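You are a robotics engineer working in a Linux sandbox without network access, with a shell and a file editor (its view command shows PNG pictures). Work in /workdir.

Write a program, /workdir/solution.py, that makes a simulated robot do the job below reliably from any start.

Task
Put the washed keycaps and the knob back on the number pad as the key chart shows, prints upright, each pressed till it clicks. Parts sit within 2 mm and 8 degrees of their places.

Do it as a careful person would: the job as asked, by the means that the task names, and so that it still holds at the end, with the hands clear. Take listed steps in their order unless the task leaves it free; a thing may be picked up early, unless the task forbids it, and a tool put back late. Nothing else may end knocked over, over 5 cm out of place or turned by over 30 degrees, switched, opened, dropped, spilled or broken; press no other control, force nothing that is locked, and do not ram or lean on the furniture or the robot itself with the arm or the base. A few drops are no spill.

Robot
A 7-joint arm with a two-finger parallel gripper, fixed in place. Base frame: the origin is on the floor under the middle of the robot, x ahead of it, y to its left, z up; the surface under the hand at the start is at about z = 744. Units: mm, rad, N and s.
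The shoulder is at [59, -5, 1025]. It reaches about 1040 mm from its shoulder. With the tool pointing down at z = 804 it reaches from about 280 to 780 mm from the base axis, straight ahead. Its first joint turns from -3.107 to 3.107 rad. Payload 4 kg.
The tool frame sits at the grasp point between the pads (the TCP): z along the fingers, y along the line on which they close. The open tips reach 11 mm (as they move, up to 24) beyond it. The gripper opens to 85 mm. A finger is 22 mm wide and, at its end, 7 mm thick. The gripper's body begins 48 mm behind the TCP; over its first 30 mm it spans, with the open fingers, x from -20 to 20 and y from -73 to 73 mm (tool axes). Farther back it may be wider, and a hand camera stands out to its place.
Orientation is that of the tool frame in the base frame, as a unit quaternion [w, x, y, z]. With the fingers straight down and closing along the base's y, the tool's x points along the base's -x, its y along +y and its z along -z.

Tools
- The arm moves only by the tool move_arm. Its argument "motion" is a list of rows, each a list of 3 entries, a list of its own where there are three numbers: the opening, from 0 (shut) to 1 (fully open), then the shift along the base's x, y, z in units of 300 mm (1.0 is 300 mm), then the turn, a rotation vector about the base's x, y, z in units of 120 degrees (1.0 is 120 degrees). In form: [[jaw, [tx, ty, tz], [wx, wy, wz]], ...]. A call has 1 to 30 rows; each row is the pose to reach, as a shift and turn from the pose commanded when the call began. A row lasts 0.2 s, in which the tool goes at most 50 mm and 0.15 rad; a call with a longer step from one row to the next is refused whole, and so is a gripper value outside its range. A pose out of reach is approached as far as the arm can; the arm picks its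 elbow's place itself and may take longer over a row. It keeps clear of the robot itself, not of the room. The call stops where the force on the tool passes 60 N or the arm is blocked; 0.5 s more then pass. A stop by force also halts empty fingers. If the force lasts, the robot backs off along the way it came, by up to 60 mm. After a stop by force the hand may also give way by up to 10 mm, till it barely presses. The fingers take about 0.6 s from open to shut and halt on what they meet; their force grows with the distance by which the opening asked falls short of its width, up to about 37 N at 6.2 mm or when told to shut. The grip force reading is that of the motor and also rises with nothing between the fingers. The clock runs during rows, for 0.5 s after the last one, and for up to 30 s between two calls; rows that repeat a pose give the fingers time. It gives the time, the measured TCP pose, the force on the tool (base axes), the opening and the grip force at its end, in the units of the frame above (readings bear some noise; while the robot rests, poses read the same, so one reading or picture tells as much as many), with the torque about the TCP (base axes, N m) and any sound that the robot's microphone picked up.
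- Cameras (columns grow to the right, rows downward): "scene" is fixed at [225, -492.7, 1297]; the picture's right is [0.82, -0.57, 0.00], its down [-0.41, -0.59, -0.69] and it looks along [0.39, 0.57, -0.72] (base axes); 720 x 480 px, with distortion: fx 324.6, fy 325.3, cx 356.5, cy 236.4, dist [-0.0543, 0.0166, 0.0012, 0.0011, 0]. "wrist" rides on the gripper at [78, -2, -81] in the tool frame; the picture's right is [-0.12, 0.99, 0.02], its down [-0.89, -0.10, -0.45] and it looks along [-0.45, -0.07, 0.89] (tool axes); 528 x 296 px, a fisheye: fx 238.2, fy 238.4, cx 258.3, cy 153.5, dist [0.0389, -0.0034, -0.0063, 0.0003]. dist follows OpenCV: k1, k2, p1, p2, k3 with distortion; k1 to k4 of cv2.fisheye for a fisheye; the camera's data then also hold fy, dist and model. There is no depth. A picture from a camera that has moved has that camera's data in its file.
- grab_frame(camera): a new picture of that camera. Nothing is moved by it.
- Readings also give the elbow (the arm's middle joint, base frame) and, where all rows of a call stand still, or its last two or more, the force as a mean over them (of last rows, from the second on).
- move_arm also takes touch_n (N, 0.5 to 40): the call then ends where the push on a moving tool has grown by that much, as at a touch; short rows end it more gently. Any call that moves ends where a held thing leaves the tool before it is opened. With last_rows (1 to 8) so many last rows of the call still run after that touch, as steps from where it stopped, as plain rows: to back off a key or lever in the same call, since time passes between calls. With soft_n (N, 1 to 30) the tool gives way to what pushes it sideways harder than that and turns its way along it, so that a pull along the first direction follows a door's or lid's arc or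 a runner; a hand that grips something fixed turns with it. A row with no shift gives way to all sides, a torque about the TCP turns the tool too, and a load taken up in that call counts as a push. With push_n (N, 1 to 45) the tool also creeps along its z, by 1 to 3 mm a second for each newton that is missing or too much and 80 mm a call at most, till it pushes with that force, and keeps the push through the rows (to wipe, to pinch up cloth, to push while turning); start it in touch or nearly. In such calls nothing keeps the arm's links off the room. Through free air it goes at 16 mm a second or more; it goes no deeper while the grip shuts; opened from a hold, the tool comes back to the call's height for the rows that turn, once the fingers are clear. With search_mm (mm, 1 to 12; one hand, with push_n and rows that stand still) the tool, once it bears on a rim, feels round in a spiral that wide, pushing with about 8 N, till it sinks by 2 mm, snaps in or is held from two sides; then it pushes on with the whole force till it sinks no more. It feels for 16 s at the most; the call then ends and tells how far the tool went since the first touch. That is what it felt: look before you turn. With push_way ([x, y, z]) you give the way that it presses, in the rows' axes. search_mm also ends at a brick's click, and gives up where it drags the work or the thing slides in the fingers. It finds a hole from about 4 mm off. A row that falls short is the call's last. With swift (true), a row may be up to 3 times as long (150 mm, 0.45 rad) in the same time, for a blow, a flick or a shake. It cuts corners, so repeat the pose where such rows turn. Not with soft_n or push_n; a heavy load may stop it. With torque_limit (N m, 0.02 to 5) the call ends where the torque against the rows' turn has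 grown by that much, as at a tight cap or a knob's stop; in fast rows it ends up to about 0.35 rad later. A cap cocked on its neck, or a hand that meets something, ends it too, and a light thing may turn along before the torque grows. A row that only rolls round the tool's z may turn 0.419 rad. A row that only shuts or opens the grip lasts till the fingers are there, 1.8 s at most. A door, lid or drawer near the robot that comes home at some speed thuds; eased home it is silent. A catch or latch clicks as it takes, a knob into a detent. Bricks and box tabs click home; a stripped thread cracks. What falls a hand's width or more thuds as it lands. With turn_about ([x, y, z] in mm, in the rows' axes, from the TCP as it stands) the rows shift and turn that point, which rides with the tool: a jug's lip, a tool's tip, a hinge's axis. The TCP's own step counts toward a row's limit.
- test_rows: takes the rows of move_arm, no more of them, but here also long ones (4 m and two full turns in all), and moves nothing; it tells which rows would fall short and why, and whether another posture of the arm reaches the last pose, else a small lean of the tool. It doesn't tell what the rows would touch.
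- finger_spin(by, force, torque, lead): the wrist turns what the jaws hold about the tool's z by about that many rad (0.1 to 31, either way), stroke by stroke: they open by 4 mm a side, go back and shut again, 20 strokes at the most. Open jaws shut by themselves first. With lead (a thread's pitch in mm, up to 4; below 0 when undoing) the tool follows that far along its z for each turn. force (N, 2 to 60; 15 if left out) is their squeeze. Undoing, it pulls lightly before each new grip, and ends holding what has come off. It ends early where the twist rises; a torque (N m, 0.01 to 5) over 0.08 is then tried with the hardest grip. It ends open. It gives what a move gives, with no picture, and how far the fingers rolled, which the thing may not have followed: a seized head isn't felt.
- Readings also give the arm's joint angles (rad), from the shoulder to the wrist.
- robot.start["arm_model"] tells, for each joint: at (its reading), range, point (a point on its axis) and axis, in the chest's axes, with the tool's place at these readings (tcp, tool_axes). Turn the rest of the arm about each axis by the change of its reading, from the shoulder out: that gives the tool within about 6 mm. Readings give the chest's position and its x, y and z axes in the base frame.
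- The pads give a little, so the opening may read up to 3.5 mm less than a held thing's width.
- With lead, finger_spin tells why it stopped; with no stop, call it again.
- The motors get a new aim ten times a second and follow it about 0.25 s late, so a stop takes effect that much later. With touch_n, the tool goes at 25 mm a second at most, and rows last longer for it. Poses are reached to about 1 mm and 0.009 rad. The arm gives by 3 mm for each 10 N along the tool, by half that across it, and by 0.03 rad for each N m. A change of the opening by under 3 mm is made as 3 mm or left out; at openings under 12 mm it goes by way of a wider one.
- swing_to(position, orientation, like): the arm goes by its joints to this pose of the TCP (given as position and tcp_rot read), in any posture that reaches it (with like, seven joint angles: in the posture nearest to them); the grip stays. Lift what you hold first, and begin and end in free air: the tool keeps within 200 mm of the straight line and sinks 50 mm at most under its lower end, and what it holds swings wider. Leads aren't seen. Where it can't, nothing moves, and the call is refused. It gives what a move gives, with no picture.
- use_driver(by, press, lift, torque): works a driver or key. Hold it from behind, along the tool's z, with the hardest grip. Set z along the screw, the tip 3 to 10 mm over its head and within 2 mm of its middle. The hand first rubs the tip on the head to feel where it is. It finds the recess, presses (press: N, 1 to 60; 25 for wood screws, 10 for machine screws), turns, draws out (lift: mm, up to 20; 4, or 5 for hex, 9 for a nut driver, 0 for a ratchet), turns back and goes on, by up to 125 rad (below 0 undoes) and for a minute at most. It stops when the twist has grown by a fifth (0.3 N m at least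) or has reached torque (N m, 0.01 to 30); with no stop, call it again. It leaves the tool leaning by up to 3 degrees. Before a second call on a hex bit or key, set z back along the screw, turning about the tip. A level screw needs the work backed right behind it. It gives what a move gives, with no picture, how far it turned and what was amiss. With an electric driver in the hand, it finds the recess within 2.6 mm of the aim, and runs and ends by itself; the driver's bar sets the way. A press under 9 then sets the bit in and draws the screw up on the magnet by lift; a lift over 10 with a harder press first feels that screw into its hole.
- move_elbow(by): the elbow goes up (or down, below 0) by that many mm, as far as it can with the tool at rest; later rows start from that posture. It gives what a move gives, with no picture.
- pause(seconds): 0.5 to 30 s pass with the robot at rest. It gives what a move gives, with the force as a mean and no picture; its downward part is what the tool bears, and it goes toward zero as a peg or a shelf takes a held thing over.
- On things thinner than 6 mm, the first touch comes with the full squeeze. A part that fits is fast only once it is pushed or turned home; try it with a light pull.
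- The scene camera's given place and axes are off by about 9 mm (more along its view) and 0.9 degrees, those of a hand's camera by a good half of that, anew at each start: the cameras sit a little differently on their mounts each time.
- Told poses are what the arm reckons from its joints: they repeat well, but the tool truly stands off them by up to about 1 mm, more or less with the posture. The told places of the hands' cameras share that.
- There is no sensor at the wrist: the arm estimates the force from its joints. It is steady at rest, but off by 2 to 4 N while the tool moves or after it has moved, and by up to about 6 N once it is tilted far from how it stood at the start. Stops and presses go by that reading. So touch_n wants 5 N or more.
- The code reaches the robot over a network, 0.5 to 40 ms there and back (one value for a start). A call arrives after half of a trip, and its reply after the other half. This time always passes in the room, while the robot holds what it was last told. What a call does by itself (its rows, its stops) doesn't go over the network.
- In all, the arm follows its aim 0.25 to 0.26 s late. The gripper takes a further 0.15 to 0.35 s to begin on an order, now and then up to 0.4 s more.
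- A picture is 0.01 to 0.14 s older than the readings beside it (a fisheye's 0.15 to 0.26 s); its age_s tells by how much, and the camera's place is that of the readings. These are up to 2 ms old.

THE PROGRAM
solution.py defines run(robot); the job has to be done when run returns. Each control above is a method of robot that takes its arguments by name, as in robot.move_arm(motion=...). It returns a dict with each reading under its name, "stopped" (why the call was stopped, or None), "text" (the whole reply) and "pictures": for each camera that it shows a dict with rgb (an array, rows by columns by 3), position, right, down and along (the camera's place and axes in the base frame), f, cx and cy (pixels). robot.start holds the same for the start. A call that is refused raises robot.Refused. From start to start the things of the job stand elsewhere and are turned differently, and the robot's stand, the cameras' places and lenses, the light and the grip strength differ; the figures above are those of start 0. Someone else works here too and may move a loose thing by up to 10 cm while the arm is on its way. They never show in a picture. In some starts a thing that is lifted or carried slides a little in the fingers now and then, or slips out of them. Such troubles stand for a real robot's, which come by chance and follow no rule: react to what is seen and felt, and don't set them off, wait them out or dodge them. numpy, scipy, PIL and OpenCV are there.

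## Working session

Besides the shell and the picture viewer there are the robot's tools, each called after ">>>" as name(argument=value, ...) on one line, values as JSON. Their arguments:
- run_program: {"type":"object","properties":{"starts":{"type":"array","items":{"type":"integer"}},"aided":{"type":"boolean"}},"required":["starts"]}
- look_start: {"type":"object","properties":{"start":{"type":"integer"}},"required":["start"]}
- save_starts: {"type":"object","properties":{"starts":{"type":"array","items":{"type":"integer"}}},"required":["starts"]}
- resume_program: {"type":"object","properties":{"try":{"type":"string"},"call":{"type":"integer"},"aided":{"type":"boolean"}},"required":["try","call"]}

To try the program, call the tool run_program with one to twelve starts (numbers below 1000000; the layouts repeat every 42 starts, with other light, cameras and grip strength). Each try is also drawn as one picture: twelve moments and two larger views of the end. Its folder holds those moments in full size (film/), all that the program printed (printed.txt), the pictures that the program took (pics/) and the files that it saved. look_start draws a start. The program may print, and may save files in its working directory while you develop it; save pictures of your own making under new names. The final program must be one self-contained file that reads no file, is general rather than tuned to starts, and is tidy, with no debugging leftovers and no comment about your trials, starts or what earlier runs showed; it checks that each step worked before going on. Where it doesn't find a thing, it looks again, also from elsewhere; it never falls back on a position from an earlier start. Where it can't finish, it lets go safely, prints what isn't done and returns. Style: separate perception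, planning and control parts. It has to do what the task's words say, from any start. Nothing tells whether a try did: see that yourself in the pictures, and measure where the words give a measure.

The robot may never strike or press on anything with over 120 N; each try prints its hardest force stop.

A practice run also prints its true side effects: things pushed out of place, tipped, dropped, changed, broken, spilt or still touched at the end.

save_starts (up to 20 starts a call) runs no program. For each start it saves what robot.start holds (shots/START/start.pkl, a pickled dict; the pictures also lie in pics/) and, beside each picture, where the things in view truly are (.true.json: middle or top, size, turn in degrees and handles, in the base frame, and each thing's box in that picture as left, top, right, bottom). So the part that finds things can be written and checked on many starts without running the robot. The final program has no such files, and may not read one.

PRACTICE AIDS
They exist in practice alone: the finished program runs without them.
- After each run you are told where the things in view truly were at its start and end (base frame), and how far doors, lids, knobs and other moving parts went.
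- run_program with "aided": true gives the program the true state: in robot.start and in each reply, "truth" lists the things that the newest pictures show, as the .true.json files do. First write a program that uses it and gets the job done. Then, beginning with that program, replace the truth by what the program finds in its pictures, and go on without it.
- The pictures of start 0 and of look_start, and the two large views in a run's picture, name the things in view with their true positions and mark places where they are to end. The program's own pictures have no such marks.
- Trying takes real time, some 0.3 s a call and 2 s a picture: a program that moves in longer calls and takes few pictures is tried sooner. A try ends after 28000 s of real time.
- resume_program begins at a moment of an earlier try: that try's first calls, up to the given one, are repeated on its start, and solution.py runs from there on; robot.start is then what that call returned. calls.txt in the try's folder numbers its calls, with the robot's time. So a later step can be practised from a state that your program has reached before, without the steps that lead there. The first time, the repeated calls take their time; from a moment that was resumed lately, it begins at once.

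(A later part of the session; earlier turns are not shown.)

```bash
cd /workdir && ls src dev && wc -l src/*.py && cat src/00_head.py src/50_control.py
```

```text
dev:
ba.py
base.py
build.py
caps1.py
ctx.sh
ed.py
ev.py
ev2.sh
fin.py
glyph0.py
glyph1.py
glyph2.py
hook_drop.py
knob.py
mont.py
off.py
sc.py
sheet.py
sl.py
st.py
t0.py
t1.py
t10.py
t11.py
t12.py
t13.py
t14.py
t15.py
t16.py
t17.py
t18.py
t19.py
t2.py
t20.py
t21.py
t3.py
t4.py
t5.py
t6.py
t7.py
t8.py
t9.py
vis.py
wrap.py
yw.py
yw2.py
z5.npy

src:
00_head.py
10_view.py
20_pad.py
30_parts.py
40_plan.py
50_control.py
prints.txt
  157 src/00_head.py
  114 src/10_view.py
  101 src/20_pad.py
  342 src/30_parts.py
  342 src/40_plan.py
  544 src/50_control.py
 1600 total
"""Put the keycaps and the knob back on the number pad.

Perception finds the mat, calibrates the hand camera on the pad's red stems and reads each cap by
fitting a model of its shape and print.  Planning chooses grips that the arm can reach at both ends.
Control takes a part by its top edge, sets it on its stem and presses it until it clicks.
Units are mm, rad and N in the base frame.
"""
from dataclasses import dataclass, replace
from functools import lru_cache, partial
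from itertools import product

import cv2
import numpy as np
from scipy import ndimage
from scipy.interpolate import CubicSpline
from scipy.optimize import least_squares
from scipy.spatial.transform import Rotation
from scipy.special import ndtr

DEG = np.pi / 180
UP = np.array([0.0, 0.0, 1.0])
ROUGH_TABLE_Z = 744.0

# The number pad at full size; its true scale is measured.  Pad axes: x to the right, y to the top row.
PITCH = 19.05
KEY_CHART = {  # print: column, row, width and height in key pitches
    "Num": (0, 0, 1, 1), "/": (1, 0, 1, 1), "x": (2, 0, 1, 1), "-": (3, 0, 1, 1),
    "7": (0, 1, 1, 1), "8": (1, 1, 1, 1), "9": (2, 1, 1, 1), "+": (3, 1.5, 1, 2),
    "4": (0, 2, 1, 1), "5": (1, 2, 1, 1), "6": (2, 2, 1, 1),
    "1": (0, 3, 1, 1), "2": (1, 3, 1, 1), "3": (2, 3, 1, 1), "Enter": (3, 3.5, 1, 2),
    "0": (0.5, 4, 2, 1), ".": (2, 4, 1, 1),
}
KNOB, SOCKET = "knob", "socket"
SEATS = {name: ((col - 1.5) * PITCH, (2 - row) * PITCH) for name, (col, row, _, _) in KEY_CHART.items()}
SEATS[KNOB] = (26.0, 69.0)
STEM_Z = 22.4  # middle of a red stem, over the mat
CAP_FOOT, CAP_TOP, CAP_HEIGHT = 18.1, 14.7, 11.0
KNOB_FOOT, KNOB_TOP, KNOB_HEIGHT = 20.0, 18.7, 14.5
CAP_HOME_Z, KNOB_HOME_Z = 32.0, 33.0  # the tops of parts that have clicked home
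CLICK_TRAVEL = 1.3
CASE = ((-46.0, -56.0, 0.0), (46.0, 86.0, 16.0))
KEY_FIELD = ((-36.0, -45.5, 0.0), (36.0, 45.5, 25.0))
SHAFT = ((22.0, 65.0, 0.0), (30.0, 73.0, 28.0))
BRACKETS = [((x, y, 0.0), (x + 25, y + 25, 9.0)) for x in (-52.0, 27.0) for y in (-62.0, 67.0)]
PAD_BOXES = (CASE, KEY_FIELD, SHAFT, *BRACKETS)
MAT_X, MAT_Y = (-329.0, 329.0), (-124.0, 154.0)

#PRINTS
# Finger axes are the tool's, with the origin between the finger tips.
TIP_REACH = 24.0  # from the TCP to the tips of nearly shut fingers
FULL_GAP, FINGER_HALF = 85.0, 11.0
FINGERS_DOWN = np.diag([1.0, -1.0, -1.0])


def turn(vector):
    return Rotation.from_rotvec(vector).as_matrix()


def turn_z(angle):
    c, s = np.cos(angle), np.sin(angle)
    return np.array([[c, -s, 0.0], [s, c, 0.0], [0.0, 0.0, 1.0]])


def turn_between(start, end):
    return Rotation.from_matrix(end @ start.T).as_rotvec()


def way(angle):
    return np.array([np.cos(angle), np.sin(angle), 0.0])


def wrap(angle, period=2 * np.pi):
    return (angle + period / 2) % period - period / 2


def at_height(point, z):
    return np.array([point[0], point[1], z])


def level_distance(a, b):
    return float(np.hypot(a[0] - b[0], a[1] - b[1]))


@dataclass
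class Pose:
    """Where the finger tips are, and the tool's axes.  The camera stands out along the tool's x."""
    tip: np.ndarray
    axes: np.ndarray

    @classmethod
    def of(cls, tip, heading, lean=(0, 0, 0)):
        return cls(np.asarray(tip, float), turn(lean) @ turn_z(heading) @ FINGERS_DOWN)

    @classmethod
    def read(cls, reading):
        w, x, y, z = reading["tcp_rot"]
        axes = Rotation.from_quat([x, y, z, w]).as_matrix()
        return cls(np.array(reading["position"]) + TIP_REACH * axes[:, 2], axes)

    @property
    def lean(self):
        axis = np.cross(-UP, self.axes[:, 2])
        return axis / (np.linalg.norm(axis) + 1e-12) * np.arccos(np.clip(-self.axes[2, 2], -1, 1))

    @property
    def heading(self):
        camera_side = turn(-self.lean) @ self.axes[:, 0]
        return float(np.arctan2(camera_side[1], camera_side[0]))

    @property
    def tcp(self):
        return self.tip - TIP_REACH * self.axes[:, 2]

    def world(self, points):
        return np.asarray(points, float) @ self.axes.T + self.tip

    def local(self, points):
        return (np.asarray(points, float) - self.tip) @ self.axes

    def moved(self, shift=(0, 0, 0), twist=(0, 0, 0)):
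        return Pose(self.tip + shift, turn(twist) @ self.axes)

    def at_height(self, z):
        return Pose(at_height(self.tip, z), self.axes)


def box_points(box, step=np.inf):
    """A box's corners, and points all through it about a step apart."""
    ticks = [np.linspace(low, high, 2 + int((high - low) / step)) for low, high in np.transpose(box)]
    return np.stack(np.meshgrid(*ticks), -1).reshape(-1, 3)


def least_distance(beyond):
    """The least distance of points from a box, given how far each is beyond its faces along each axis."""
    return float((np.linalg.norm(np.maximum(beyond, 0), axis=-1) + np.minimum(beyond.max(-1), 0)).min())


def box_distance(points, box):
    return least_distance(np.maximum(np.array(box[0]) - points, points - np.array(box[1])))


def drawn_back(gap):
    """How far the finger tips draw back at an opening."""
    return 57.5 - np.sqrt(57.5 ** 2 - (gap / 2 - 5.5) ** 2)


@lru_cache(maxsize=None)
def hand_blocks(gap):
    """Points on the blocks that make up the fingers and the gripper's body, in finger axes."""
    inner = gap / 2
    finger = [box_points(((-FINGER_HALF, inner, -38), (FINGER_HALF, inner + 7.5, 0)), 4),
              box_points(((-8, inner + 7, -38), (8, inner + 15, -16)), 6),
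              box_points(((-20, inner + 1, -60), (20, inner + 34, -38)), 8),
              box_points(((-20, 0, -84), (20, 73, -62)), 12)]
    return [points * [1, side, 1] - drawn_back(gap) * UP for points in finger for side in (1, -1)]


# ======================================================================================================
# Control
# ======================================================================================================

class GiveUp(Exception):
    """The job can't go on."""


class Arm:
    """Moves the finger tips along poses and keeps track of the pose last commanded."""
    ROWS_A_CALL = 20

    def __init__(self, robot, planner):
        self.robot = robot
        self.planner = planner
        self.model = planner.model
        self.reading = robot.start
        self.aim = self.pose
        self.trust = 0.0  # the weight of the reckoned aim against the pose read after a free move
        self.asked_gap = min(self.gap, FULL_GAP)
        self.mount = np.zeros(6)
        self.clicks = 0

    @property
    def pose(self):
        return Pose.read(self.reading)

    @property
    def gap(self):
        return self.reading["finger_gap"]

    @property
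    def angles(self):
        return self.reading["joint angles"]

    @property
    def side(self):
        """The sign of the wrist's roll."""
        return np.copysign(1, self.model.roll(self.aim))

    force = property(lambda self: np.array(self.reading.get("mean force", self.reading["wrist_force"]))) #DEV
    def follow(self, poses, gap=None, rest=0, free=True):
        """Run through the poses and stand still for some rows.  False if the arm was stopped or fell short."""
        if gap is not None:
            self.asked_gap = float(np.clip(gap, 0, FULL_GAP))
        for first in range(0, len(poses), self.ROWS_A_CALL):
            batch = poses[first:first + self.ROWS_A_CALL]
            if first + self.ROWS_A_CALL >= len(poses):
                batch = batch + batch[-1:] * rest
            rows = [[self.asked_gap / FULL_GAP, ((pose.tcp - self.aim.tcp) / 300).tolist(),
                     (turn_between(self.aim.axes, pose.axes) / (120 * DEG)).tolist()] for pose in batch]
            self.reading = self.robot.move_arm(motion=rows)
            self.clicks += any(word in str(self.reading.get("heard")) for word in ("snap", "click"))
            if self.reading["stopped"] or "out of reach" in self.reading["text"]:
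                log('STOPPED', self.reading["stopped"], [l for l in self.reading["text"].split('\n') if 'reach' in l], self.angles) #DEV
                self.aim, self.trust = self.pose, 0.0
                return False
            self.aim = batch[-1]
        miss, twist = self.pose.tip - self.aim.tip, turn_between(self.aim.axes, self.pose.axes)
        if free and (np.linalg.norm(miss) < 1.5 or not self.trust):
            self.aim = self.aim.moved((1 - self.trust) * miss, (1 - self.trust) * twist)
            self.trust = min(1 / (2 - self.trust), 0.9)
        if free and np.linalg.norm(miss) >= 1.5: log('MISS', miss, self.force, self.angles) #DEV
        return True

    def glide(self, pose, step, gap=None, rest=0, free=True):
        return self.follow(self.planner.line(self.aim, pose, step), gap, rest, free)

    def set_gap(self, gap):
        self.follow([self.aim], gap, free=False)

    def by_joints(self, control, **how):
        """Run a control that chooses its own way.  False if it is refused or stopped."""
        try:
            self.reading = control(**how)
        except self.robot.Refused:
            log('REFUSED', how) #DEV
            return False
        self.aim, self.trust = self.pose, 0.0
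        return not self.reading["stopped"]

    def keep_elbow_up(self):
        if abs(self.angles[2]) > 0.6:
            old = self.angles #DEV
            self.by_joints(self.robot.move_elbow, by=200)
            log('  elbow', old, self.angles) #DEV

    def get_ready(self, bearing, roll):
        """Bring the arm into a plain posture, high over the table."""
        ready = Pose.of(at_height(self.model.shoulder + 450 * way(bearing), ROUGH_TABLE_Z + 230), bearing + roll)
        if self.aim.tip[2] < ROUGH_TABLE_Z + 150:
            self.glide(self.aim.at_height(ROUGH_TABLE_Z + 100), 15)
            self.glide(Pose(ready.tip, self.aim.axes), 33)
        x, y, z, w = Rotation.from_matrix(ready.axes).as_quat()
        if not self.by_joints(self.robot.swing_to, position=ready.tcp.tolist(), orientation=[w, x, y, z],
                              like=[bearing, 0.4, 0.0, 1.5, 0.0, 1.25, roll]):
            self.glide(ready, 33)

    def travel(self, pose, gap=None):
        """Take the empty hand to a pose, from a plain posture if the arm falls short at first."""
        for _ in range(2):
            if self.follow(self.planner.route(self.aim, pose), gap, rest=3):
                return
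            self.get_ready(self.model.bearing(pose.tip), self.model.roll(pose))
        raise GiveUp("the arm can't get to the work")

    def look(self):
        picture = self.robot.grab_frame(camera="wrist")["pictures"]["wrist"]
        return View(picture, self.mount).hide_hand(self.pose, self.gap)

    def look_at(self, target, heading, gap=None, **how):
        pose = self.planner.viewpoint(target, heading, **how)
        if pose is not None:
            self.travel(pose, gap)
        return self.look()


class Scout:
    """Moves the camera about to find the pad and the parts, and keeps the scene up to date."""
    PAD_VIEWS = (  # quarter turns of the wrist, height, lean in degrees, and the pixel at which the pad is to show
        (1.5, 63, 0, (0, 115)), (1, 58, 0, (0, 85)), (0.6, 78, 22, (0, 80)), (0, 78, 0, (145, 85)),
        (0, 58, 0, (95, 90)), (0, 58, 0, (-95, 90)), (0, 78, 0, (-145, 85)), (-0.6, 78, 22, (0, 80)),
        (-1.5, 63, 0, (0, 115)), (-1, 58, 0, (0, 85)))
    LOOKS_A_PART = 15

    def __init__(self, arm):
        self.arm = arm
        self.planner = arm.planner
        self.model = arm.model
        self.scene = arm.planner.scene
        self.pad_views = []
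        self.overview = None  # the hand's pose and its view of the pad when all on it was last known to be in order

    @property
    def pad(self):
        return self.scene.pad

    # ---- the pad ----

    def pad_searches(self):
        """Places to look for the pad: where the scene camera suggests it, then all round the robot."""
        robot = self.arm.robot
        yield from guess_pad_places(View(robot.start["pictures"]["scene"]))[:1]
        yield from guess_pad_places(View(robot.grab_frame(camera="scene")["pictures"]["scene"]))[:1]
        for bearing in (0, 30, 60, -30, -60, -90):
            yield from guess_pad_places(self.arm.look())[:1]
            yield at_height(self.model.shoulder + 570 * way(bearing * DEG), ROUGH_TABLE_Z)

    def locate_pad(self):
        roll = np.copysign(np.pi / 2, self.arm.angles[6])
        for place in self.pad_searches():
            bearing = self.model.bearing(place)
            distance = min(level_distance(place, self.model.shoulder), 640)
            above = self.model.shoulder + distance * way(bearing) - 20 * way(bearing + roll)
            self.arm.get_ready(bearing, roll)
            self.arm.glide(Pose.of(at_height(above, ROUGH_TABLE_Z + 120), bearing + roll), 33, FULL_GAP, rest=2)
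            view = self.arm.look()
            self.scene.pad = find_pad(view, ROUGH_TABLE_Z)
            log('rough', self.pad, self.arm.angles) #DEV
            if self.pad is not None and self.calibrate_camera(view, roll):
                return
            self.scene.pad = None
        raise GiveUp("the number pad wasn't found")

    def calibrate_camera(self, first_view, roll):
        """Look at the stems from all sides and solve for the pad and the camera's mount."""
        middle = self.pad.world(STEM_Z * UP)
        bearing = self.model.bearing(middle)
        self.pad_views = [first_view] + [
            self.arm.look_at(middle, bearing + share * roll, height=height, lean=lean * DEG, pixel=pixel)
            for share, height, lean, pixel in self.PAD_VIEWS]
        solved = calibrate(self.pad_views, self.pad)
        if solved is not None:
            self.scene.pad, self.arm.mount = solved
        return solved is not None

    def touch_mat(self, near):
        """Feel how much higher the mat is than it was seen; None if the fingers meet it far from there."""
        arm, spot = self.arm, self.planner.free_spot(near, self.scene.loose)
        pose = Pose.of(spot, self.model.bearing(spot) + arm.side * np.pi / 2)
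        arm.travel(pose.moved(10 * UP), gap=0)
        for depth in (-2, 3, 7):
            arm.glide(pose.moved(-depth * UP), 2.5, rest=2, free=False)
            if arm.pose.tip[2] > arm.aim.tip[2] + 1.5:
                break
        error = arm.pose.tip[2] + drawn_back(0) - spot[2]
        log('touch', error, arm.force) #DEV
        return error if abs(error) < 5.5 else None

    def level_by_touch(self):
< truncated lines 413-467 >
...dius + 40):
            if level_distance(blob.mean(0), middle) < radius:
                found = [part for part in parts_of(view, blob, self.pad) if part.name not in self.scene.seated]
                if sought and not found:
                    found = [vague_part(sought, view, blob, self.pad.origin[2], self.pad.scale)]
                parts += found
        return parts

    def survey(self, sought=None, flip=False):
        """Look over the whole mat and list the loose parts."""
        heading, near_end = self.along_mat(flip), np.copysign(1, self.pad.local(self.arm.aim.tip)[0])
        sightings = []
        for x in (280, 190, 100, 0, -100, -190, -280):
            view = self.arm.look_at(self.pad.world([near_end * x, 0, 0]), heading, FULL_GAP, height=85, pixel=(0, 88))
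            parts = self.parts_in(view, view.place, 190, sought)
            sightings += [(np.linalg.norm(part.top - view.place), part) for part in parts]
            note('survey', rough=None, pad=self.pad, mount=self.arm.mount) #DEV
        self.scene.loose = []
        self.scene.remember(*(part for _, part in sorted(sightings, key=lambda sighting: -sighting[0])))
        log('survey', len(self.scene.loose), 'lacks', [n for n in self.scene.missing if n not in [p.name for p in self.scene.loose if not p.vague]], 'vague', [self.pad.local(p.top)[:2] for p in self.scene.loose if p.vague], 'unsure', [(p.name, round(p.misfit, 2), round(p.lead, 2)) for p in self.scene.loose if not p.sure]) #DEV

    def search_pad(self, name):
        """Look for a part around the pad, and on it, by what has changed there."""
        view = self.review_pad()
        note('search', rough=None, pad=self.pad, mount=self.arm.mount, name=name, seated=list(self.scene.seated)) #DEV
        self.scene.remember(*self.parts_in(view, self.pad.origin, 130, name))
        changes = find_changes(self.overview[1], view, self.pad)
        for blob in [blob for blob in changes if self.pad.beside_case(blob.mean(0)) < 5][:1]:
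            self.scene.remember(vague_part(name, view, blob, self.scene.floor_z(blob.mean(0)), self.pad.scale))
            log('change', len(blob), self.pad.local(blob.mean(0))) #DEV

    def suspect_misread(self, name):
        """Let the parts whose reading is in doubt, or that were read twice, stand for the one sought."""
        names = [part.name for part in self.scene.loose]
        self.scene.loose = [part if part.sure and names.count(part.name) == 1 else replace(part, name=name, vague=True)
                            for part in self.scene.loose]

    def close_views(self, rough):
        """Views of a part from straight above, and then from either side."""
        move = None if rough.vague or rough.tilt > 0.1 else self.planner.homeward_move(rough, self.arm.aim)
        heading = move.grip.pose(rough).heading if move else self.model.bearing(rough.top)
        height = rough.top[2] - self.pad.origin[2] + 15
        for pixel in ((0, 55), (-100, 75), (100, 75)):
            yield self.arm.look_at(rough.middle, heading, gap=30, height=height, pixel=pixel)

    def inspect_on_pad(self, rough):
        """Look closely at a cap that was stood on others.  None if it isn't there."""
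        for view in self.close_views(rough):
            part = track_part(view, rough, 4.5)
            note('inspect', rough=rough, pad=self.pad, mount=self.arm.mount) #DEV
            if part is not None and part.ink > LEGIBLE:
                return part
        return None

    def inspect_on_mat(self, rough):
        """Look closely at a part, from more sides while its print is in doubt or unseen.  None if it isn't there."""
        views, sightings = [], []
        for view in self.close_views(rough):
            views.append(view)
            note('inspect', rough=rough, pad=self.pad, mount=self.arm.mount, seated=list(self.scene.seated)) #DEV
            for part in self.parts_in(view, rough.middle, 45, rough.name):
                if level_distance(part.middle, rough.middle) < 14:
                    sightings.append(part)
                elif part.sure:
                    self.scene.remember(part)
            if any(part.sure for part in sightings):
                return max(sightings, key=lambda part: part.sure)
        if not sightings:
            self.scene.remember(*self.parts_in(views[0], rough.middle, 130))
            self.scene.remember(*self.parts_in(views[0], rough.middle, 45, rough.name))
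            return None
        return weigh_sightings(views, sightings, rough.name, self.pad)

    def find(self, name):
        """Look for a part where it was last seen, then everywhere.  None if it isn't found."""
        scene = self.scene
        searches = [self.search_pad, self.survey, self.suspect_misread, partial(self.survey, flip=True)]
        for _ in range(self.LOOKS_A_PART):
            while searches and all(part.name != name for part in scene.loose):
                scene.astray = True
                searches.pop(0)(name)
            rough = min((part for part in scene.loose if part.name == name), default=None,
                        key=lambda part: 0 if part.sure else 1 + level_distance(part.top, self.pad.origin))
            if rough is None:
                break
            if self.pad.local(rough.middle)[2] < CASE[1][2]:
                part = self.inspect_on_mat(rough)
            else:
                part = rough if rough.vague else self.inspect_on_pad(rough)
            scene.forget(rough)
            log('inspect', name, show(part), *(('moved', part.top - rough.top, round(wrap(part.yaw - rough.yaw) / DEG), 'lead', round(part.lead, 2), 'vague' * part.vague, round(part.tilt / DEG) or '') if part else (self.pad.local(rough.top),))) #DEV
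            if part is not None:
                scene.forget(part)
                scene.loose.insert(0, part)
                if part.name == name:
                    return part
        return None


class Fitter:
    """Takes the parts to their stems and presses them home."""
    PRESS_FORCES = (14.0, 22.0, 29.0, 36.0, 43.0)
    MOVES_A_PART = 12

    def __init__(self, scout):
        self.scout = scout
        self.arm = scout.arm
        self.planner = scout.planner
        self.scene = scout.scene
        self.grip = None  # on the part in the fingers
        self.first_force = 0

    @property
    def pad(self):
        return self.scene.pad

    @property
    def holding(self):
        return self.grip is not None and self.grip.fits(self.arm.gap) and self.arm.gap > self.arm.asked_gap + 0.5

    def take(self, part, grip):
        """Grip a part.  False, with the hand open and lifted, if the fingers don't close on it as they should."""
        arm, pose = self.arm, grip.pose(part)
        arm.travel(pose.moved(20 * UP), grip.opening)
        log('  take', grip.held.top, 'lean', round(np.linalg.norm(pose.lean) / DEG), 'roll', round(arm.model.roll(pose) / DEG), round(grip.cover, 2), arm.angles) #DEV
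        if arm.glide(pose, 7, rest=1) and arm.pose.tip[2] < pose.tip[2] + 1.5:
            arm.set_gap(0 if part.vague else grip.width - SQUEEZE)
            log('  gap', round(grip.width, 1), arm.gap, arm.reading['gripper_force']) #DEV
            if grip.fits(arm.gap):
                self.grip = Grip(replace(grip.held, top=arm.pose.local(part.top) * [1, 0, 1]), arm.gap, grip.cover)
                return True
            arm.set_gap(grip.opening)
        log('NOGRIP', part.name, arm.pose.tip - pose.tip) #DEV
        arm.glide(arm.aim.moved(20 * UP), 7)
        return False

    def carry(self, end):
        """Take the held part to a little over a pose.  False if it is lost on the way."""
        arm, grip = self.arm, self.grip
        over = grip.pose(end).moved((13 if end.name == KNOB else 8) * UP)
        for _ in range(2):
            arrived = arm.follow(self.planner.laden_route(arm.aim, over), rest=3)
            if not arrived:
                arm.follow([arm.aim], rest=2)
            if not self.holding:
                log('LOST', end.name, arm.gap, self.pad.local(arm.pose.tip)) #DEV
                self.grip, self.scene.astray = None, True
                arm.glide(self.planner.raised(arm.aim), 15)
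                return False
            if arrived:
                return True
        raise GiveUp("the arm can't carry a part to its place")

    def lower(self, pose):
        """Lower the held part to about this pose of the hand till it bears, and tell how far over the pose that is."""
        for depth in (1.0, 3.0, 5.0):
            went = self.arm.glide(pose.moved(-depth * UP), 2.5, rest=2, free=False)
            over = self.arm.pose.tip[2] - pose.tip[2]
            if over + depth > 0.45 or not went:
                break
        log('  lower', depth, self.arm.pose.tip - pose.tip, self.arm.force, self.arm.gap) #DEV
        return over

    def let_go(self):
        """Take the load off a part that bears, open the fingers and draw them up."""
        arm = self.arm
        eased = arm.aim.at_height(arm.pose.tip[2] - 0.3)
        if eased.tip[2] > arm.aim.tip[2] + 0.5:
            arm.glide(eased, 2.5, free=False)
        arm.set_gap(self.grip.opening if self.grip.held.vague else self.grip.width + RELEASE_GAP)
        self.grip = None
        arm.glide(eased.moved(14 * UP), 6)

    def set_down(self, end):
        self.lower(self.grip.pose(end))
        self.let_go()
        self.scene.remember(end)

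    def onto_stem(self, end):
        """Lower the held part onto its stem, feeling about if it bears on the stem's top.  False if it stays off it."""
        arm, pose = self.arm, self.grip.pose(end)
        proud = end.top[2] - home_pose(self.pad, end.name, CLICK_TRAVEL).top[2]
        for offset in ((0, 0, 0), (1.2, 0, 0), (-1.2, 0, 0), (0, 1.0, 0), (0, -1.0, 0)):
            trial = pose.moved(pose.axes @ offset)
            if any(offset):
                arm.follow([place.at_height(arm.pose.tip[2] + 2.5) for place in (arm.aim, trial, trial)], free=False)
            over = self.lower(trial) + proud - self.grip.sunk(arm.gap)
            if -2.5 < over < 1.9 or not self.holding:
                return True
            if not 0 < over < 6:
                break
        return False

    def transfer(self, part, move):
        """Make a move.  True if it ended in an attempt at the stem, or the part was lost on its way there."""
        if not self.take(part, move.grip):
            if part.vague:
                self.scene.forget(part)
                self.scene.empty_grabs.append(part.top)
            return False
        self.scene.forget(part)
        self.scene.astray = False
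        if self.carry(move.end):
            if not move.seats:
                self.set_down(move.end)
            elif self.onto_stem(move.end):
                self.let_go()
            elif log('BACK', part.name): pass #DEV
            elif self.carry(part):
                self.set_down(part)
        return move.seats

    def feel_top(self, pose):
        """Rest the shut fingers lightly on what lies at about this pose, and tell how far over the pose that is."""
        self.arm.glide(pose.moved(-2.5 * UP), 3, rest=2, free=False)
        return self.arm.pose.tip[2] + drawn_back(0) - pose.tip[2]

    def press(self, name, clicks):
        """Push straight down on a part with the shut fingers, harder step by step, till there is one more click."""
        arm = self.arm
        touch = Pose(home_pose(self.pad, name, CLICK_TRAVEL).top, arm.aim.axes)
        arm.travel(touch.moved(8 * UP), gap=0)
        over, angles = self.feel_top(touch), arm.angles
        if not -2.1 < over < 1.2: log('HEIGHT', name, over) #DEV
        if -2.1 < over < 1.2:
            for step in range(self.first_force, len(self.PRESS_FORCES)):
                lead = arm.model.give(angles, touch.tip, -self.PRESS_FORCES[step] * UP)
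                arm.glide(touch.moved((over - 0.8) * UP).moved(*lead), 5, rest=2, free=False)
                if arm.clicks > clicks:
                    self.first_force = max(step - 1, 0)
                    break
            force, before = arm.force, over #DEV
            over = self.feel_top(touch)
            log('  press' if arm.clicks > clicks else 'NOCLICK', name, round(before, 1), self.PRESS_FORCES[step], force, 'after', over.round(1)) #DEV
        arm.glide(touch.moved(8 * UP), 8)
        return arm.clicks > clicks and over < 0.3

    def install(self, name):
        """Move a part on till it sits on its stem, and press it home."""
        for _ in range(self.MOVES_A_PART):
            self.arm.keep_elbow_up()
            part = self.scout.find(name)
            move = part and self.planner.next_move(part, self.arm.aim)
            if move is None:
                log('NOMOVE' if part else 'NOTFOUND', name) #DEV
                return
            clicks = self.arm.clicks
            if self.transfer(part, move):
                pose, view = self.scout.look_over_pad()
                note('set', rough=home_pose(self.pad, name, CLICK_TRAVEL), pad=self.pad, mount=self.arm.mount, seated=list(self.scene.seated)) #DEV
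                if sits_right(view, home_pose(self.pad, name, CLICK_TRAVEL)) and self.press(name, clicks):
                    self.scout.overview = pose, view
                    self.scene.seat(name)
                    return
                log('MISSET', name) #DEV
                self.scene.astray = True
                self.scout.review_pad()
        log('TIRED', name) #DEV

    def put_down(self):
        """Stand a part that is still in the fingers on whatever lies under it."""
        if self.holding:
            hand, held = self.arm.pose, self.grip.held
            spot = hand.world(held.middle)
            self.set_down(held.resting(at_height(spot, self.scene.floor_z(spot)), hand.axes @ held.axes))

    def withdraw(self):
        """Leave the work with an empty hand."""
        self.put_down()
        self.arm.get_ready(self.arm.model.bearing(self.arm.aim.tip), self.arm.model.roll(self.arm.aim))

    def work(self):
        scout = self.scout
        scout.locate_pad()
        scout.survey()
        scout.level_by_touch()
        scout.overview = scout.look_over_pad()
        for _ in range(2):
            self.scene.empty_grabs = []
            for name in self.scene.missing:
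                self.install(name)
            scout.check_seated()
            if not self.scene.missing:
                break


def run(robot):
    scene = Scene()
    camera = View(robot.start["pictures"]["wrist"]).in_axes_of(Pose.read(robot.start))
    fitter = Fitter(Scout(Arm(robot, Planner(scene, ArmModel(robot.start), camera))))
    for stage in (fitter.work, fitter.withdraw):
        try:
            stage()
        except (GiveUp, robot.Refused) as trouble:
            log('GIVEUP', trouble) #DEV
            print(f"Stopped: {trouble}")
    if scene.missing:
        print("Not on the pad:", ", ".join(scene.missing))
    else:
        print("All keycaps and the knob have clicked home.")
```

```bash
cd /workdir && cat src/40_plan.py
```

```text
# ======================================================================================================
# Planning
# ======================================================================================================

# Every other row goes first, so that the fingers have room beside most caps.
ORDER = ["-", "+", "Enter", "x", "/", "Num", "6", "5", "4", ".", "0", "7", "8", "9", "1", "2", "3", KNOB]
CARRY_HEIGHT, TRAVEL_HEIGHT, SEARCH_HEIGHT = 28.0, 49.0, 68.0  # of the finger tips over the mat
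ROLL_LIMIT, LEAN_LIMIT = 160 * DEG, 52 * DEG
SPARE_GAP, SQUEEZE, RELEASE_GAP = 8.0, 4.0, 5.5  # how far the fingers are asked to stand off a part, or in it
EDGE_DEPTH = 2.4  # of a grip on a cap's top edge, with which it fits in between others
CAMERA_BOX = ((55.0, -28.0, -140.0), (112.0, 28.0, -85.0))
WRIST_BOX = ((-65.0, -50.0, -330.0), (90.0, 50.0, -130.0))
HAND_CORNERS = np.vstack([box_points(CAMERA_BOX), box_points(WRIST_BOX), [[0, 73, -60], [0, -73, -60]]])


@dataclass
class Grip:
    """A hold on a part: the part in finger axes, its width between the pads, and how much of its side they cover."""
    held: Part
    width: float
    cover: float

    @classmethod
    def on(cls, part, side, pitch, reach, aside):
        """The camera stands at the angle `side` about the part's z and the hand leans about the closing line by
        `pitch`.  The tips go `reach` mm past the part's middle and stand `aside` mm towards the camera."""
        axes = turn_z(side) @ turn([0, -pitch, 0]) @ FINGERS_DOWN
        top = axes[2] * part.height / 2 - [aside, 0, reach]
        depths = np.linspace(0, part.height, 23)[:, None]
        sizes = part.size(depths).T
        lengths, widths = sizes[::-1] if round(side / (np.pi / 2)) % 2 else sizes
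        along = np.outer(lengths, np.linspace(-0.5, 0.5, 11))
        points = top - depths[..., None] * axes[2] + along[..., None] * (way(side) @ axes)
        covered = (abs(points[..., 0]) < FINGER_HALF) & (points[..., 2] < 0.01)
        width = widths[covered.any(1)].max(initial=widths[0])
        cover = covered.mean() * max(lengths[-1] / (2 * FINGER_HALF), 1)
        return cls(replace(part, top=top - drawn_back(width) * UP, axes=axes.T), width, cover)

    @property
    def opening(self):
        return self.width + SPARE_GAP * (2 if self.held.vague else 1)

    def fits(self, gap):
        """Whether the fingers hold the part if they have closed to this gap."""
        if self.held.vague:
            return 7 < gap < np.linalg.norm(self.held.size(self.held.height)) + 1
        return -3.0 < gap - self.width < 2.5

    def sunk(self, gap):
        """How far a cap has slid down the pads if they have followed its tapered sides to this gap."""
        return 0.0 if self.held.name == KNOB else 2.0 * max(self.width - gap, 0)

    def pose(self, part):
        axes = part.axes @ self.held.axes.T
        return Pose(part.top - axes @ self.held.top, axes)


def grips_on(part, pitches, reaches, asides):
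    """The grips with these figures that come more or less from above."""
    sides = np.arange(0, 360, 45 if part.name == KNOB else 90) * DEG
    grips = []
    for side, pitch in product(sides, np.array(pitches) * DEG):
        axes = Grip.on(part, side, pitch, 0, 0).pose(part).axes
        if -axes[2, 2] > np.cos(LEAN_LIMIT) and abs(axes[2, 1]) < 0.45:
            grips += [Grip.on(part, side, pitch, *place) for place in product(reaches, asides)]
    return grips


@dataclass
class Move:
    """Take a part with a grip and set it down as `end`, which is on its stem if `seats` is set."""
    grip: Grip
    end: Part
    seats: bool = False


class ArmModel:
    """What the arm reaches, and how it gives under a load."""
    JOINT_STIFFNESS = 9e5  # N mm per rad
    TOOL_GIVE = 0.3  # mm per N

    def __init__(self, start):
        model, chest, chest_axes = start["arm_model"], np.array(start["chest position"]), np.array(start["chest axes"])
        self.angles = np.array(model["at"])
        self.points = np.array(model["point"]) @ chest_axes + chest
        self.axes = np.array(model["axis"]) @ chest_axes
        self.shoulder = at_height(self.points[0], self.points[1, 2])
        self.span = np.linalg.norm(np.diff(self.points[1::2], axis=0), axis=1).sum()
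        self.hand = np.linalg.norm(np.array(model["tcp"]) @ chest_axes + chest - self.points[5]) + TIP_REACH

    def wrist(self, pose):
        return pose.tip - self.hand * pose.axes[:, 2]

    def bearing(self, point):
        return float(np.arctan2(point[1] - self.shoulder[1], point[0] - self.shoulder[0]))

    def roll(self, pose):
        """About the last joint's angle with the elbow up: 0 with the camera on the far side."""
        return wrap(pose.heading - self.bearing(self.wrist(pose)))

    def reaches(self, pose):
        return np.linalg.norm(self.wrist(pose) - self.shoulder) < self.span - 6 and abs(self.roll(pose)) < ROLL_LIMIT

    def give(self, angles, tip, force):
        """The shift and twist by which the aim has to lead the finger tips for them to push with this force."""
        rotation, offset = np.eye(3), np.zeros(3)
        shift, twist = self.TOOL_GIVE * force * [0.5, 0.5, 1], np.zeros(3)
        for point, axis, change in zip(self.points, self.axes, np.array(angles) - self.angles):
            point, axis = rotation @ point + offset, rotation @ axis
            lever = np.cross(axis, tip - point)
            bend = lever @ force / self.JOINT_STIFFNESS
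            shift, twist = shift + bend * lever, twist + bend * axis
            rotation, offset = turn(axis * change) @ rotation, turn(axis * change) @ (offset - point) + point
        return shift, twist


class Scene:
    """What is known of the pad and the parts."""

    def __init__(self):
        self.pad = None
        self.loose = []
        self.seated = []
        self.astray = False  # a part may lie anywhere and anyhow, also on top of the keys
        self.empty_grabs = []  # where the fingers didn't get hold of a vague part

    @property
    def missing(self):
        return [name for name in ORDER if name not in self.seated]

    def others(self, part):
        loose = [other for other in self.loose if other is not part]
        return loose + [home_pose(self.pad, name) for name in self.seated]

    def forget(self, part):
        self.loose = [other for other in self.loose if part.distance(other.middle[None]) > 3]

    def remember(self, *parts):
        """Note where parts lie.  A vague one doesn't replace one that was seen well; after each empty grab at it
        another turn is assumed, and after three it is ignored."""
        for part in sorted(parts, key=lambda part: part.vague):
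            if part.vague:
                grabs = sum(level_distance(part.top, spot) < 8 for spot in self.empty_grabs)
                if grabs > 2 or any(other.distance(part.middle[None]) < 3 for other in self.loose):
                    continue
                part = part.moved(twist=(0, 0, 45)[grabs] * DEG * UP)
            self.forget(part)
            self.loose.insert(0, part)

    def seat(self, name):
        self.seated.append(name)
        self.loose = [part for part in self.loose if part.name != name]

    def floor_z(self, point):
        """The height of what lies under a point: the mat, the pad or a seated part."""
        local = at_height(self.pad.local(point), 1)
        tops = [self.pad.world(box[1])[2] for box in (CASE, KEY_FIELD) if box_distance(local, box) < 0]
        homes = [home_pose(self.pad, name) for name in self.seated]
        tops += [home.top[2] for home in homes if home.distance(at_height(point, home.top[2])[None]) < 3.5]
        return max(tops, default=self.pad.origin[2])

    def perches(self, name):
        """The places beside a cap's seat where it can stand on seated caps, turned as it has to be."""
        home = home_pose(self.pad, name)
        seated = [home_pose(self.pad, other) for other in self.seated if other != KNOB]
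        steps = [self.pad.axes @ way(angle * DEG) * PITCH * self.pad.scale for angle in (0, 90, 180, 270)]
        return [home.moved(step + home.height * UP) for step in steps
                if all(any(cap.distance(corner[None] + step) < 1 for cap in seated) for corner in home.ring(0))]


class Planner:
    """Chooses viewpoints, ways and moves."""

    def __init__(self, scene, model, camera):
        self.scene = scene
        self.model = model
        self.camera = camera  # a view of the hand camera in finger axes

    @property
    def pad(self):
        return self.scene.pad

    # ---- room ----

    @property
    def travel_z(self):
        return self.pad.world((SEARCH_HEIGHT if self.scene.astray else TRAVEL_HEIGHT) * UP)[2]

    def raised(self, pose):
        return pose.at_height(max(self.travel_z, pose.tip[2]))

    def chart_clearance(self, pose):
        """How far the hand stays in front of the key chart, which leans back from behind the mat."""
        local = (pose.world(HAND_CORNERS) - self.pad.origin) @ self.pad.axes
        return float((MAT_Y[1] - 4 + 0.5 * local[:, 2] - local[:, 1]).min())

    def clearance(self, pose, gap, parts):
        """The least distance from the hand to the mat, the pad and these parts."""
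        points = pose.world(np.vstack(hand_blocks(round(gap)) + [HAND_CORNERS]))
        points = points[points[:, 2] < max(self.travel_z, pose.tip[2] + 5)]
        return min([points[:, 2].min() - self.pad.origin[2]]
                   + [box_distance(self.pad.local(points), box) for box in PAD_BOXES]
                   + [part.distance(points) for part in parts if level_distance(part.top, pose.tip) < 120])

    def possible(self, pose):
        return self.model.reaches(pose) and self.model.reaches(self.raised(pose)) and self.chart_clearance(pose) > 0

    def free_spot(self, near, others, room=35.0):
        """A clear, well reachable place on the mat, close to the given one."""
        x, y = np.meshgrid(np.arange(MAT_X[0] + 50, MAT_X[1] - 50, 6), np.arange(MAT_Y[0] + 35, MAT_Y[1] - 60, 6))
        local = np.stack([x.ravel(), y.ravel(), 0 * x.ravel()], 1)
        spots = self.pad.world(local)
        free = np.array([box_distance(point, CASE) - 15 for point in local])
        for part in others:
            free = np.minimum(free, np.linalg.norm((spots - part.top)[:, :2], axis=1) - part.size(0).max() * 0.7)
        stretch = np.linalg.norm((spots - self.model.shoulder)[:, :2], axis=1) - (self.model.span - 25 - room)
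        cost = np.linalg.norm((spots - near)[:, :2], axis=1) + 20 * (np.maximum(room - free, 0) + np.maximum(stretch, 0))
        return spots[cost.argmin()]

    # ---- ways and viewpoints ----

    def line(self, start, end, step=33.0):
        """Poses from one to another; the wrist turns the way that its range allows and keeps off the chart."""
        model = self.model
        swing = model.roll(end) - model.roll(start) + wrap(model.bearing(model.wrist(end)) - model.bearing(model.wrist(start)))
        angle = abs(swing) + np.linalg.norm(end.lean - start.lean)
        count = int(max(np.linalg.norm(end.tip - start.tip) / step, angle / 0.14)) + 1
        poses = []
        for share in np.arange(1, count) / count:
            pose = Pose.of(start.tip + share * (end.tip - start.tip), start.heading + share * swing,
                           start.lean + share * (end.lean - start.lean))
            if self.pad is not None and self.chart_clearance(start) > -3:
                pose = pose.moved(min(self.chart_clearance(pose), 0) * self.pad.axes[:, 1])
            poses.append(pose)
        return poses + [end]

    def route(self, start, end):
        """Up, across and down."""
        over_start, over_end = self.raised(start), self.raised(end)
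        rise = self.line(start, over_start, 15) if over_start.tip[2] > start.tip[2] + 1 else []
        fall = self.line(over_end, end, 12) if over_end.tip[2] > end.tip[2] else []
        return rise + self.line(over_start, over_end) + fall

    def laden_route(self, start, end):
        """The way for a held part: low where there is nothing high, so that it can't fall far."""
        def lifted(pose):
            low = self.pad.beside_case(pose.tip) > 55 and pose.axes[2, 2] < -0.95
            return pose.at_height(max(low_z, pose.tip[2])) if low else self.raised(pose)

        low_z = self.pad.origin[2] + CARRY_HEIGHT
        if level_distance(start.tip, end.tip) < 1.3 * PITCH and start.tip[2] > max(low_z, end.tip[2] - 3):
            over_start, over_end = (pose.at_height(start.tip[2] + 4) for pose in (start, end))
            return [over_start] * 2 + self.line(over_start, over_end, 11) + [over_end] + self.line(over_end, end, 6)
        over_start, over_end = lifted(start), lifted(end)
        across = [lifted(pose) for pose in self.line(start.at_height(low_z), end.at_height(low_z), 26)]
        return self.line(start, over_start, 15) + [over_start] + across + [over_end] + self.line(over_end, end, 12)

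    def viewpoint(self, target, heading, height=0.0, lean=0.0, pixel=(0, 55)):
        """A pose near this heading that shows the target at a pixel, counted from the middle of the picture's top."""
        sight = self.camera.rays(np.add(pixel, [self.camera.middle[0], 0]))
        z = max(self.pad.origin[2] + height, self.travel_z)
        outward = np.cross(way(self.model.bearing(target)), UP)
        options = product(range(-180, 180, 15), (0, 8, 16, 24, 32))
        for swing, extra in sorted(options, key=lambda option: abs(option[0]) + 4 * option[1]):
            pose = Pose.of(target, heading + swing * DEG, (lean + extra * DEG) * outward)
            pose, ray = pose.moved(-pose.axes @ self.camera.place), pose.axes @ sight
            pose = pose.moved((z - pose.tip[2]) / ray[2] * ray)
            if self.possible(pose):
                return pose
        return None

    # ---- moves ----

    def options(self, part, grips, ends, now):
        """The moves with these grips and ends that the arm can make, the best first."""
        options = []
        for grip in grips:
            take = grip.pose(part)
            for end in ends if self.possible(take) else []:
                put = grip.pose(end)
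                if -put.axes[2, 2] > np.cos(LEAN_LIMIT) and self.possible(put):
                    rolls = np.array([self.model.roll(pose) for pose in (now, take, put)])
                    cost = (0.2 * abs(np.diff(rolls)).sum() + 2 * np.maximum(abs(rolls[1:]) - 2.3, 0).sum()
                            + 12 * max(np.linalg.norm(take.lean), np.linalg.norm(put.lean))
                            + 0.25 * abs(grip.held.middle[0]) + 0.1 * (grip.held.middle[2] + grip.width) - 8 * grip.cover)
                    options.append((cost, Move(grip, end)))
        return [move for _, move in sorted(options, key=lambda option: option[0])]

    def first_with_room(self, part, moves, to_take=1.5, to_put=1.0):
        others = self.scene.others(part)
        for move in moves:
            grip = move.grip
            if (self.clearance(grip.pose(move.end), grip.width + RELEASE_GAP, others) > to_put
                    and self.clearance(grip.pose(part), grip.opening, others) > to_take):
                return move
        return None

    def next_move(self, part, now):
        """A move that brings a part nearer to its seat, by way of a handier place if it lies awkwardly; or None."""
        upright = part.tilt < 3 * DEG and not part.vague
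        return (self.homeward_move(part, now) if upright else None) or self.handier_move(part, now)

    def homeward_move(self, part, now):
        """A part goes to its stem in a firm grip if the fingers have room there.
        Else it is stood on a neighbour, and from there taken by its top edge."""
        seat, others, round_part = home_pose(self.pad, part.name, CLICK_TRAVEL), self.scene.others(part), part.name == KNOB
        reaches, asides = np.array([0.2, 0.1, 0.0]) * part.height, [0] if round_part else [0, -3, 3]
        firm = grips_on(part, (0, 4, 8, 12), reaches, asides)
        perches = self.scene.perches(part.name)
        if any(self.clearance(grip.pose(seat), grip.width + RELEASE_GAP, others) > 1
               for grip in grips_on(seat, [0], reaches, asides)):
            seats = [seat.moved(twist=spin * DEG * UP) for spin in range(0, 360, 45 if round_part else 360)]
            move = self.first_with_room(part, self.options(part, firm, seats, now))
        elif any(np.linalg.norm(perch.top - part.top) < 6 for perch in perches):
            by_edge = grips_on(part, [0], [EDGE_DEPTH - part.height / 2], [0])
            over_seat = home_pose(self.pad, part.name, EDGE_DEPTH + 0.5)
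            move = self.first_with_room(part, self.options(part, by_edge, [over_seat], now), to_put=0.0)
        else:
            inmost = sorted(perches, key=lambda perch: level_distance(perch.top, self.pad.origin))[:1]
            return self.first_with_room(part, self.options(part, firm, inmost, now))
        return move and replace(move, seats=True)

    def handier_move(self, part, now):
        """A move to a free place on the mat that leaves the part upright, or at least nearer to that."""
        overturned = part.tilt > 1
        spot = self.free_spot(part.top, self.scene.others(part), 60 if overturned else 35)
        if part.vague:
            grips = grips_on(part, (0, 12, 24), np.arange(-1, 0.41, 0.05) * part.height, (0, -3, 3))
        else:
            reaches = np.array([0.2, 0.0, -0.15, -0.28]) * part.height
            grips = grips_on(part, range(-180, 180, 6), reaches, (0, -4, 4, -8, 8))
        for tilt in [0, 20 * DEG, 35 * DEG, part.side_tilt, part.side_tilt + 12 * DEG, np.pi] if overturned else [0]:
            attitudes = product({tilt, -tilt}, (0, -90, 90, 180) if overturned else (0, -90, 90))
            ends = [part.resting(spot, self.pad.axes @ turn([0, lean, 0]) @ turn_z(yaw * DEG)) for lean, yaw in attitudes]
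            steady = [end for end in ends if end.middle[2] - spot[2] < 14]
            moves = self.options(part, grips, steady, now)
            move = self.first_with_room(part, moves, to_take=0.2 if part.vague else 1.2, to_put=0.5)
            if move is not None:
                return move
        return self.first_with_room(part, moves, to_take=-1.5)
```

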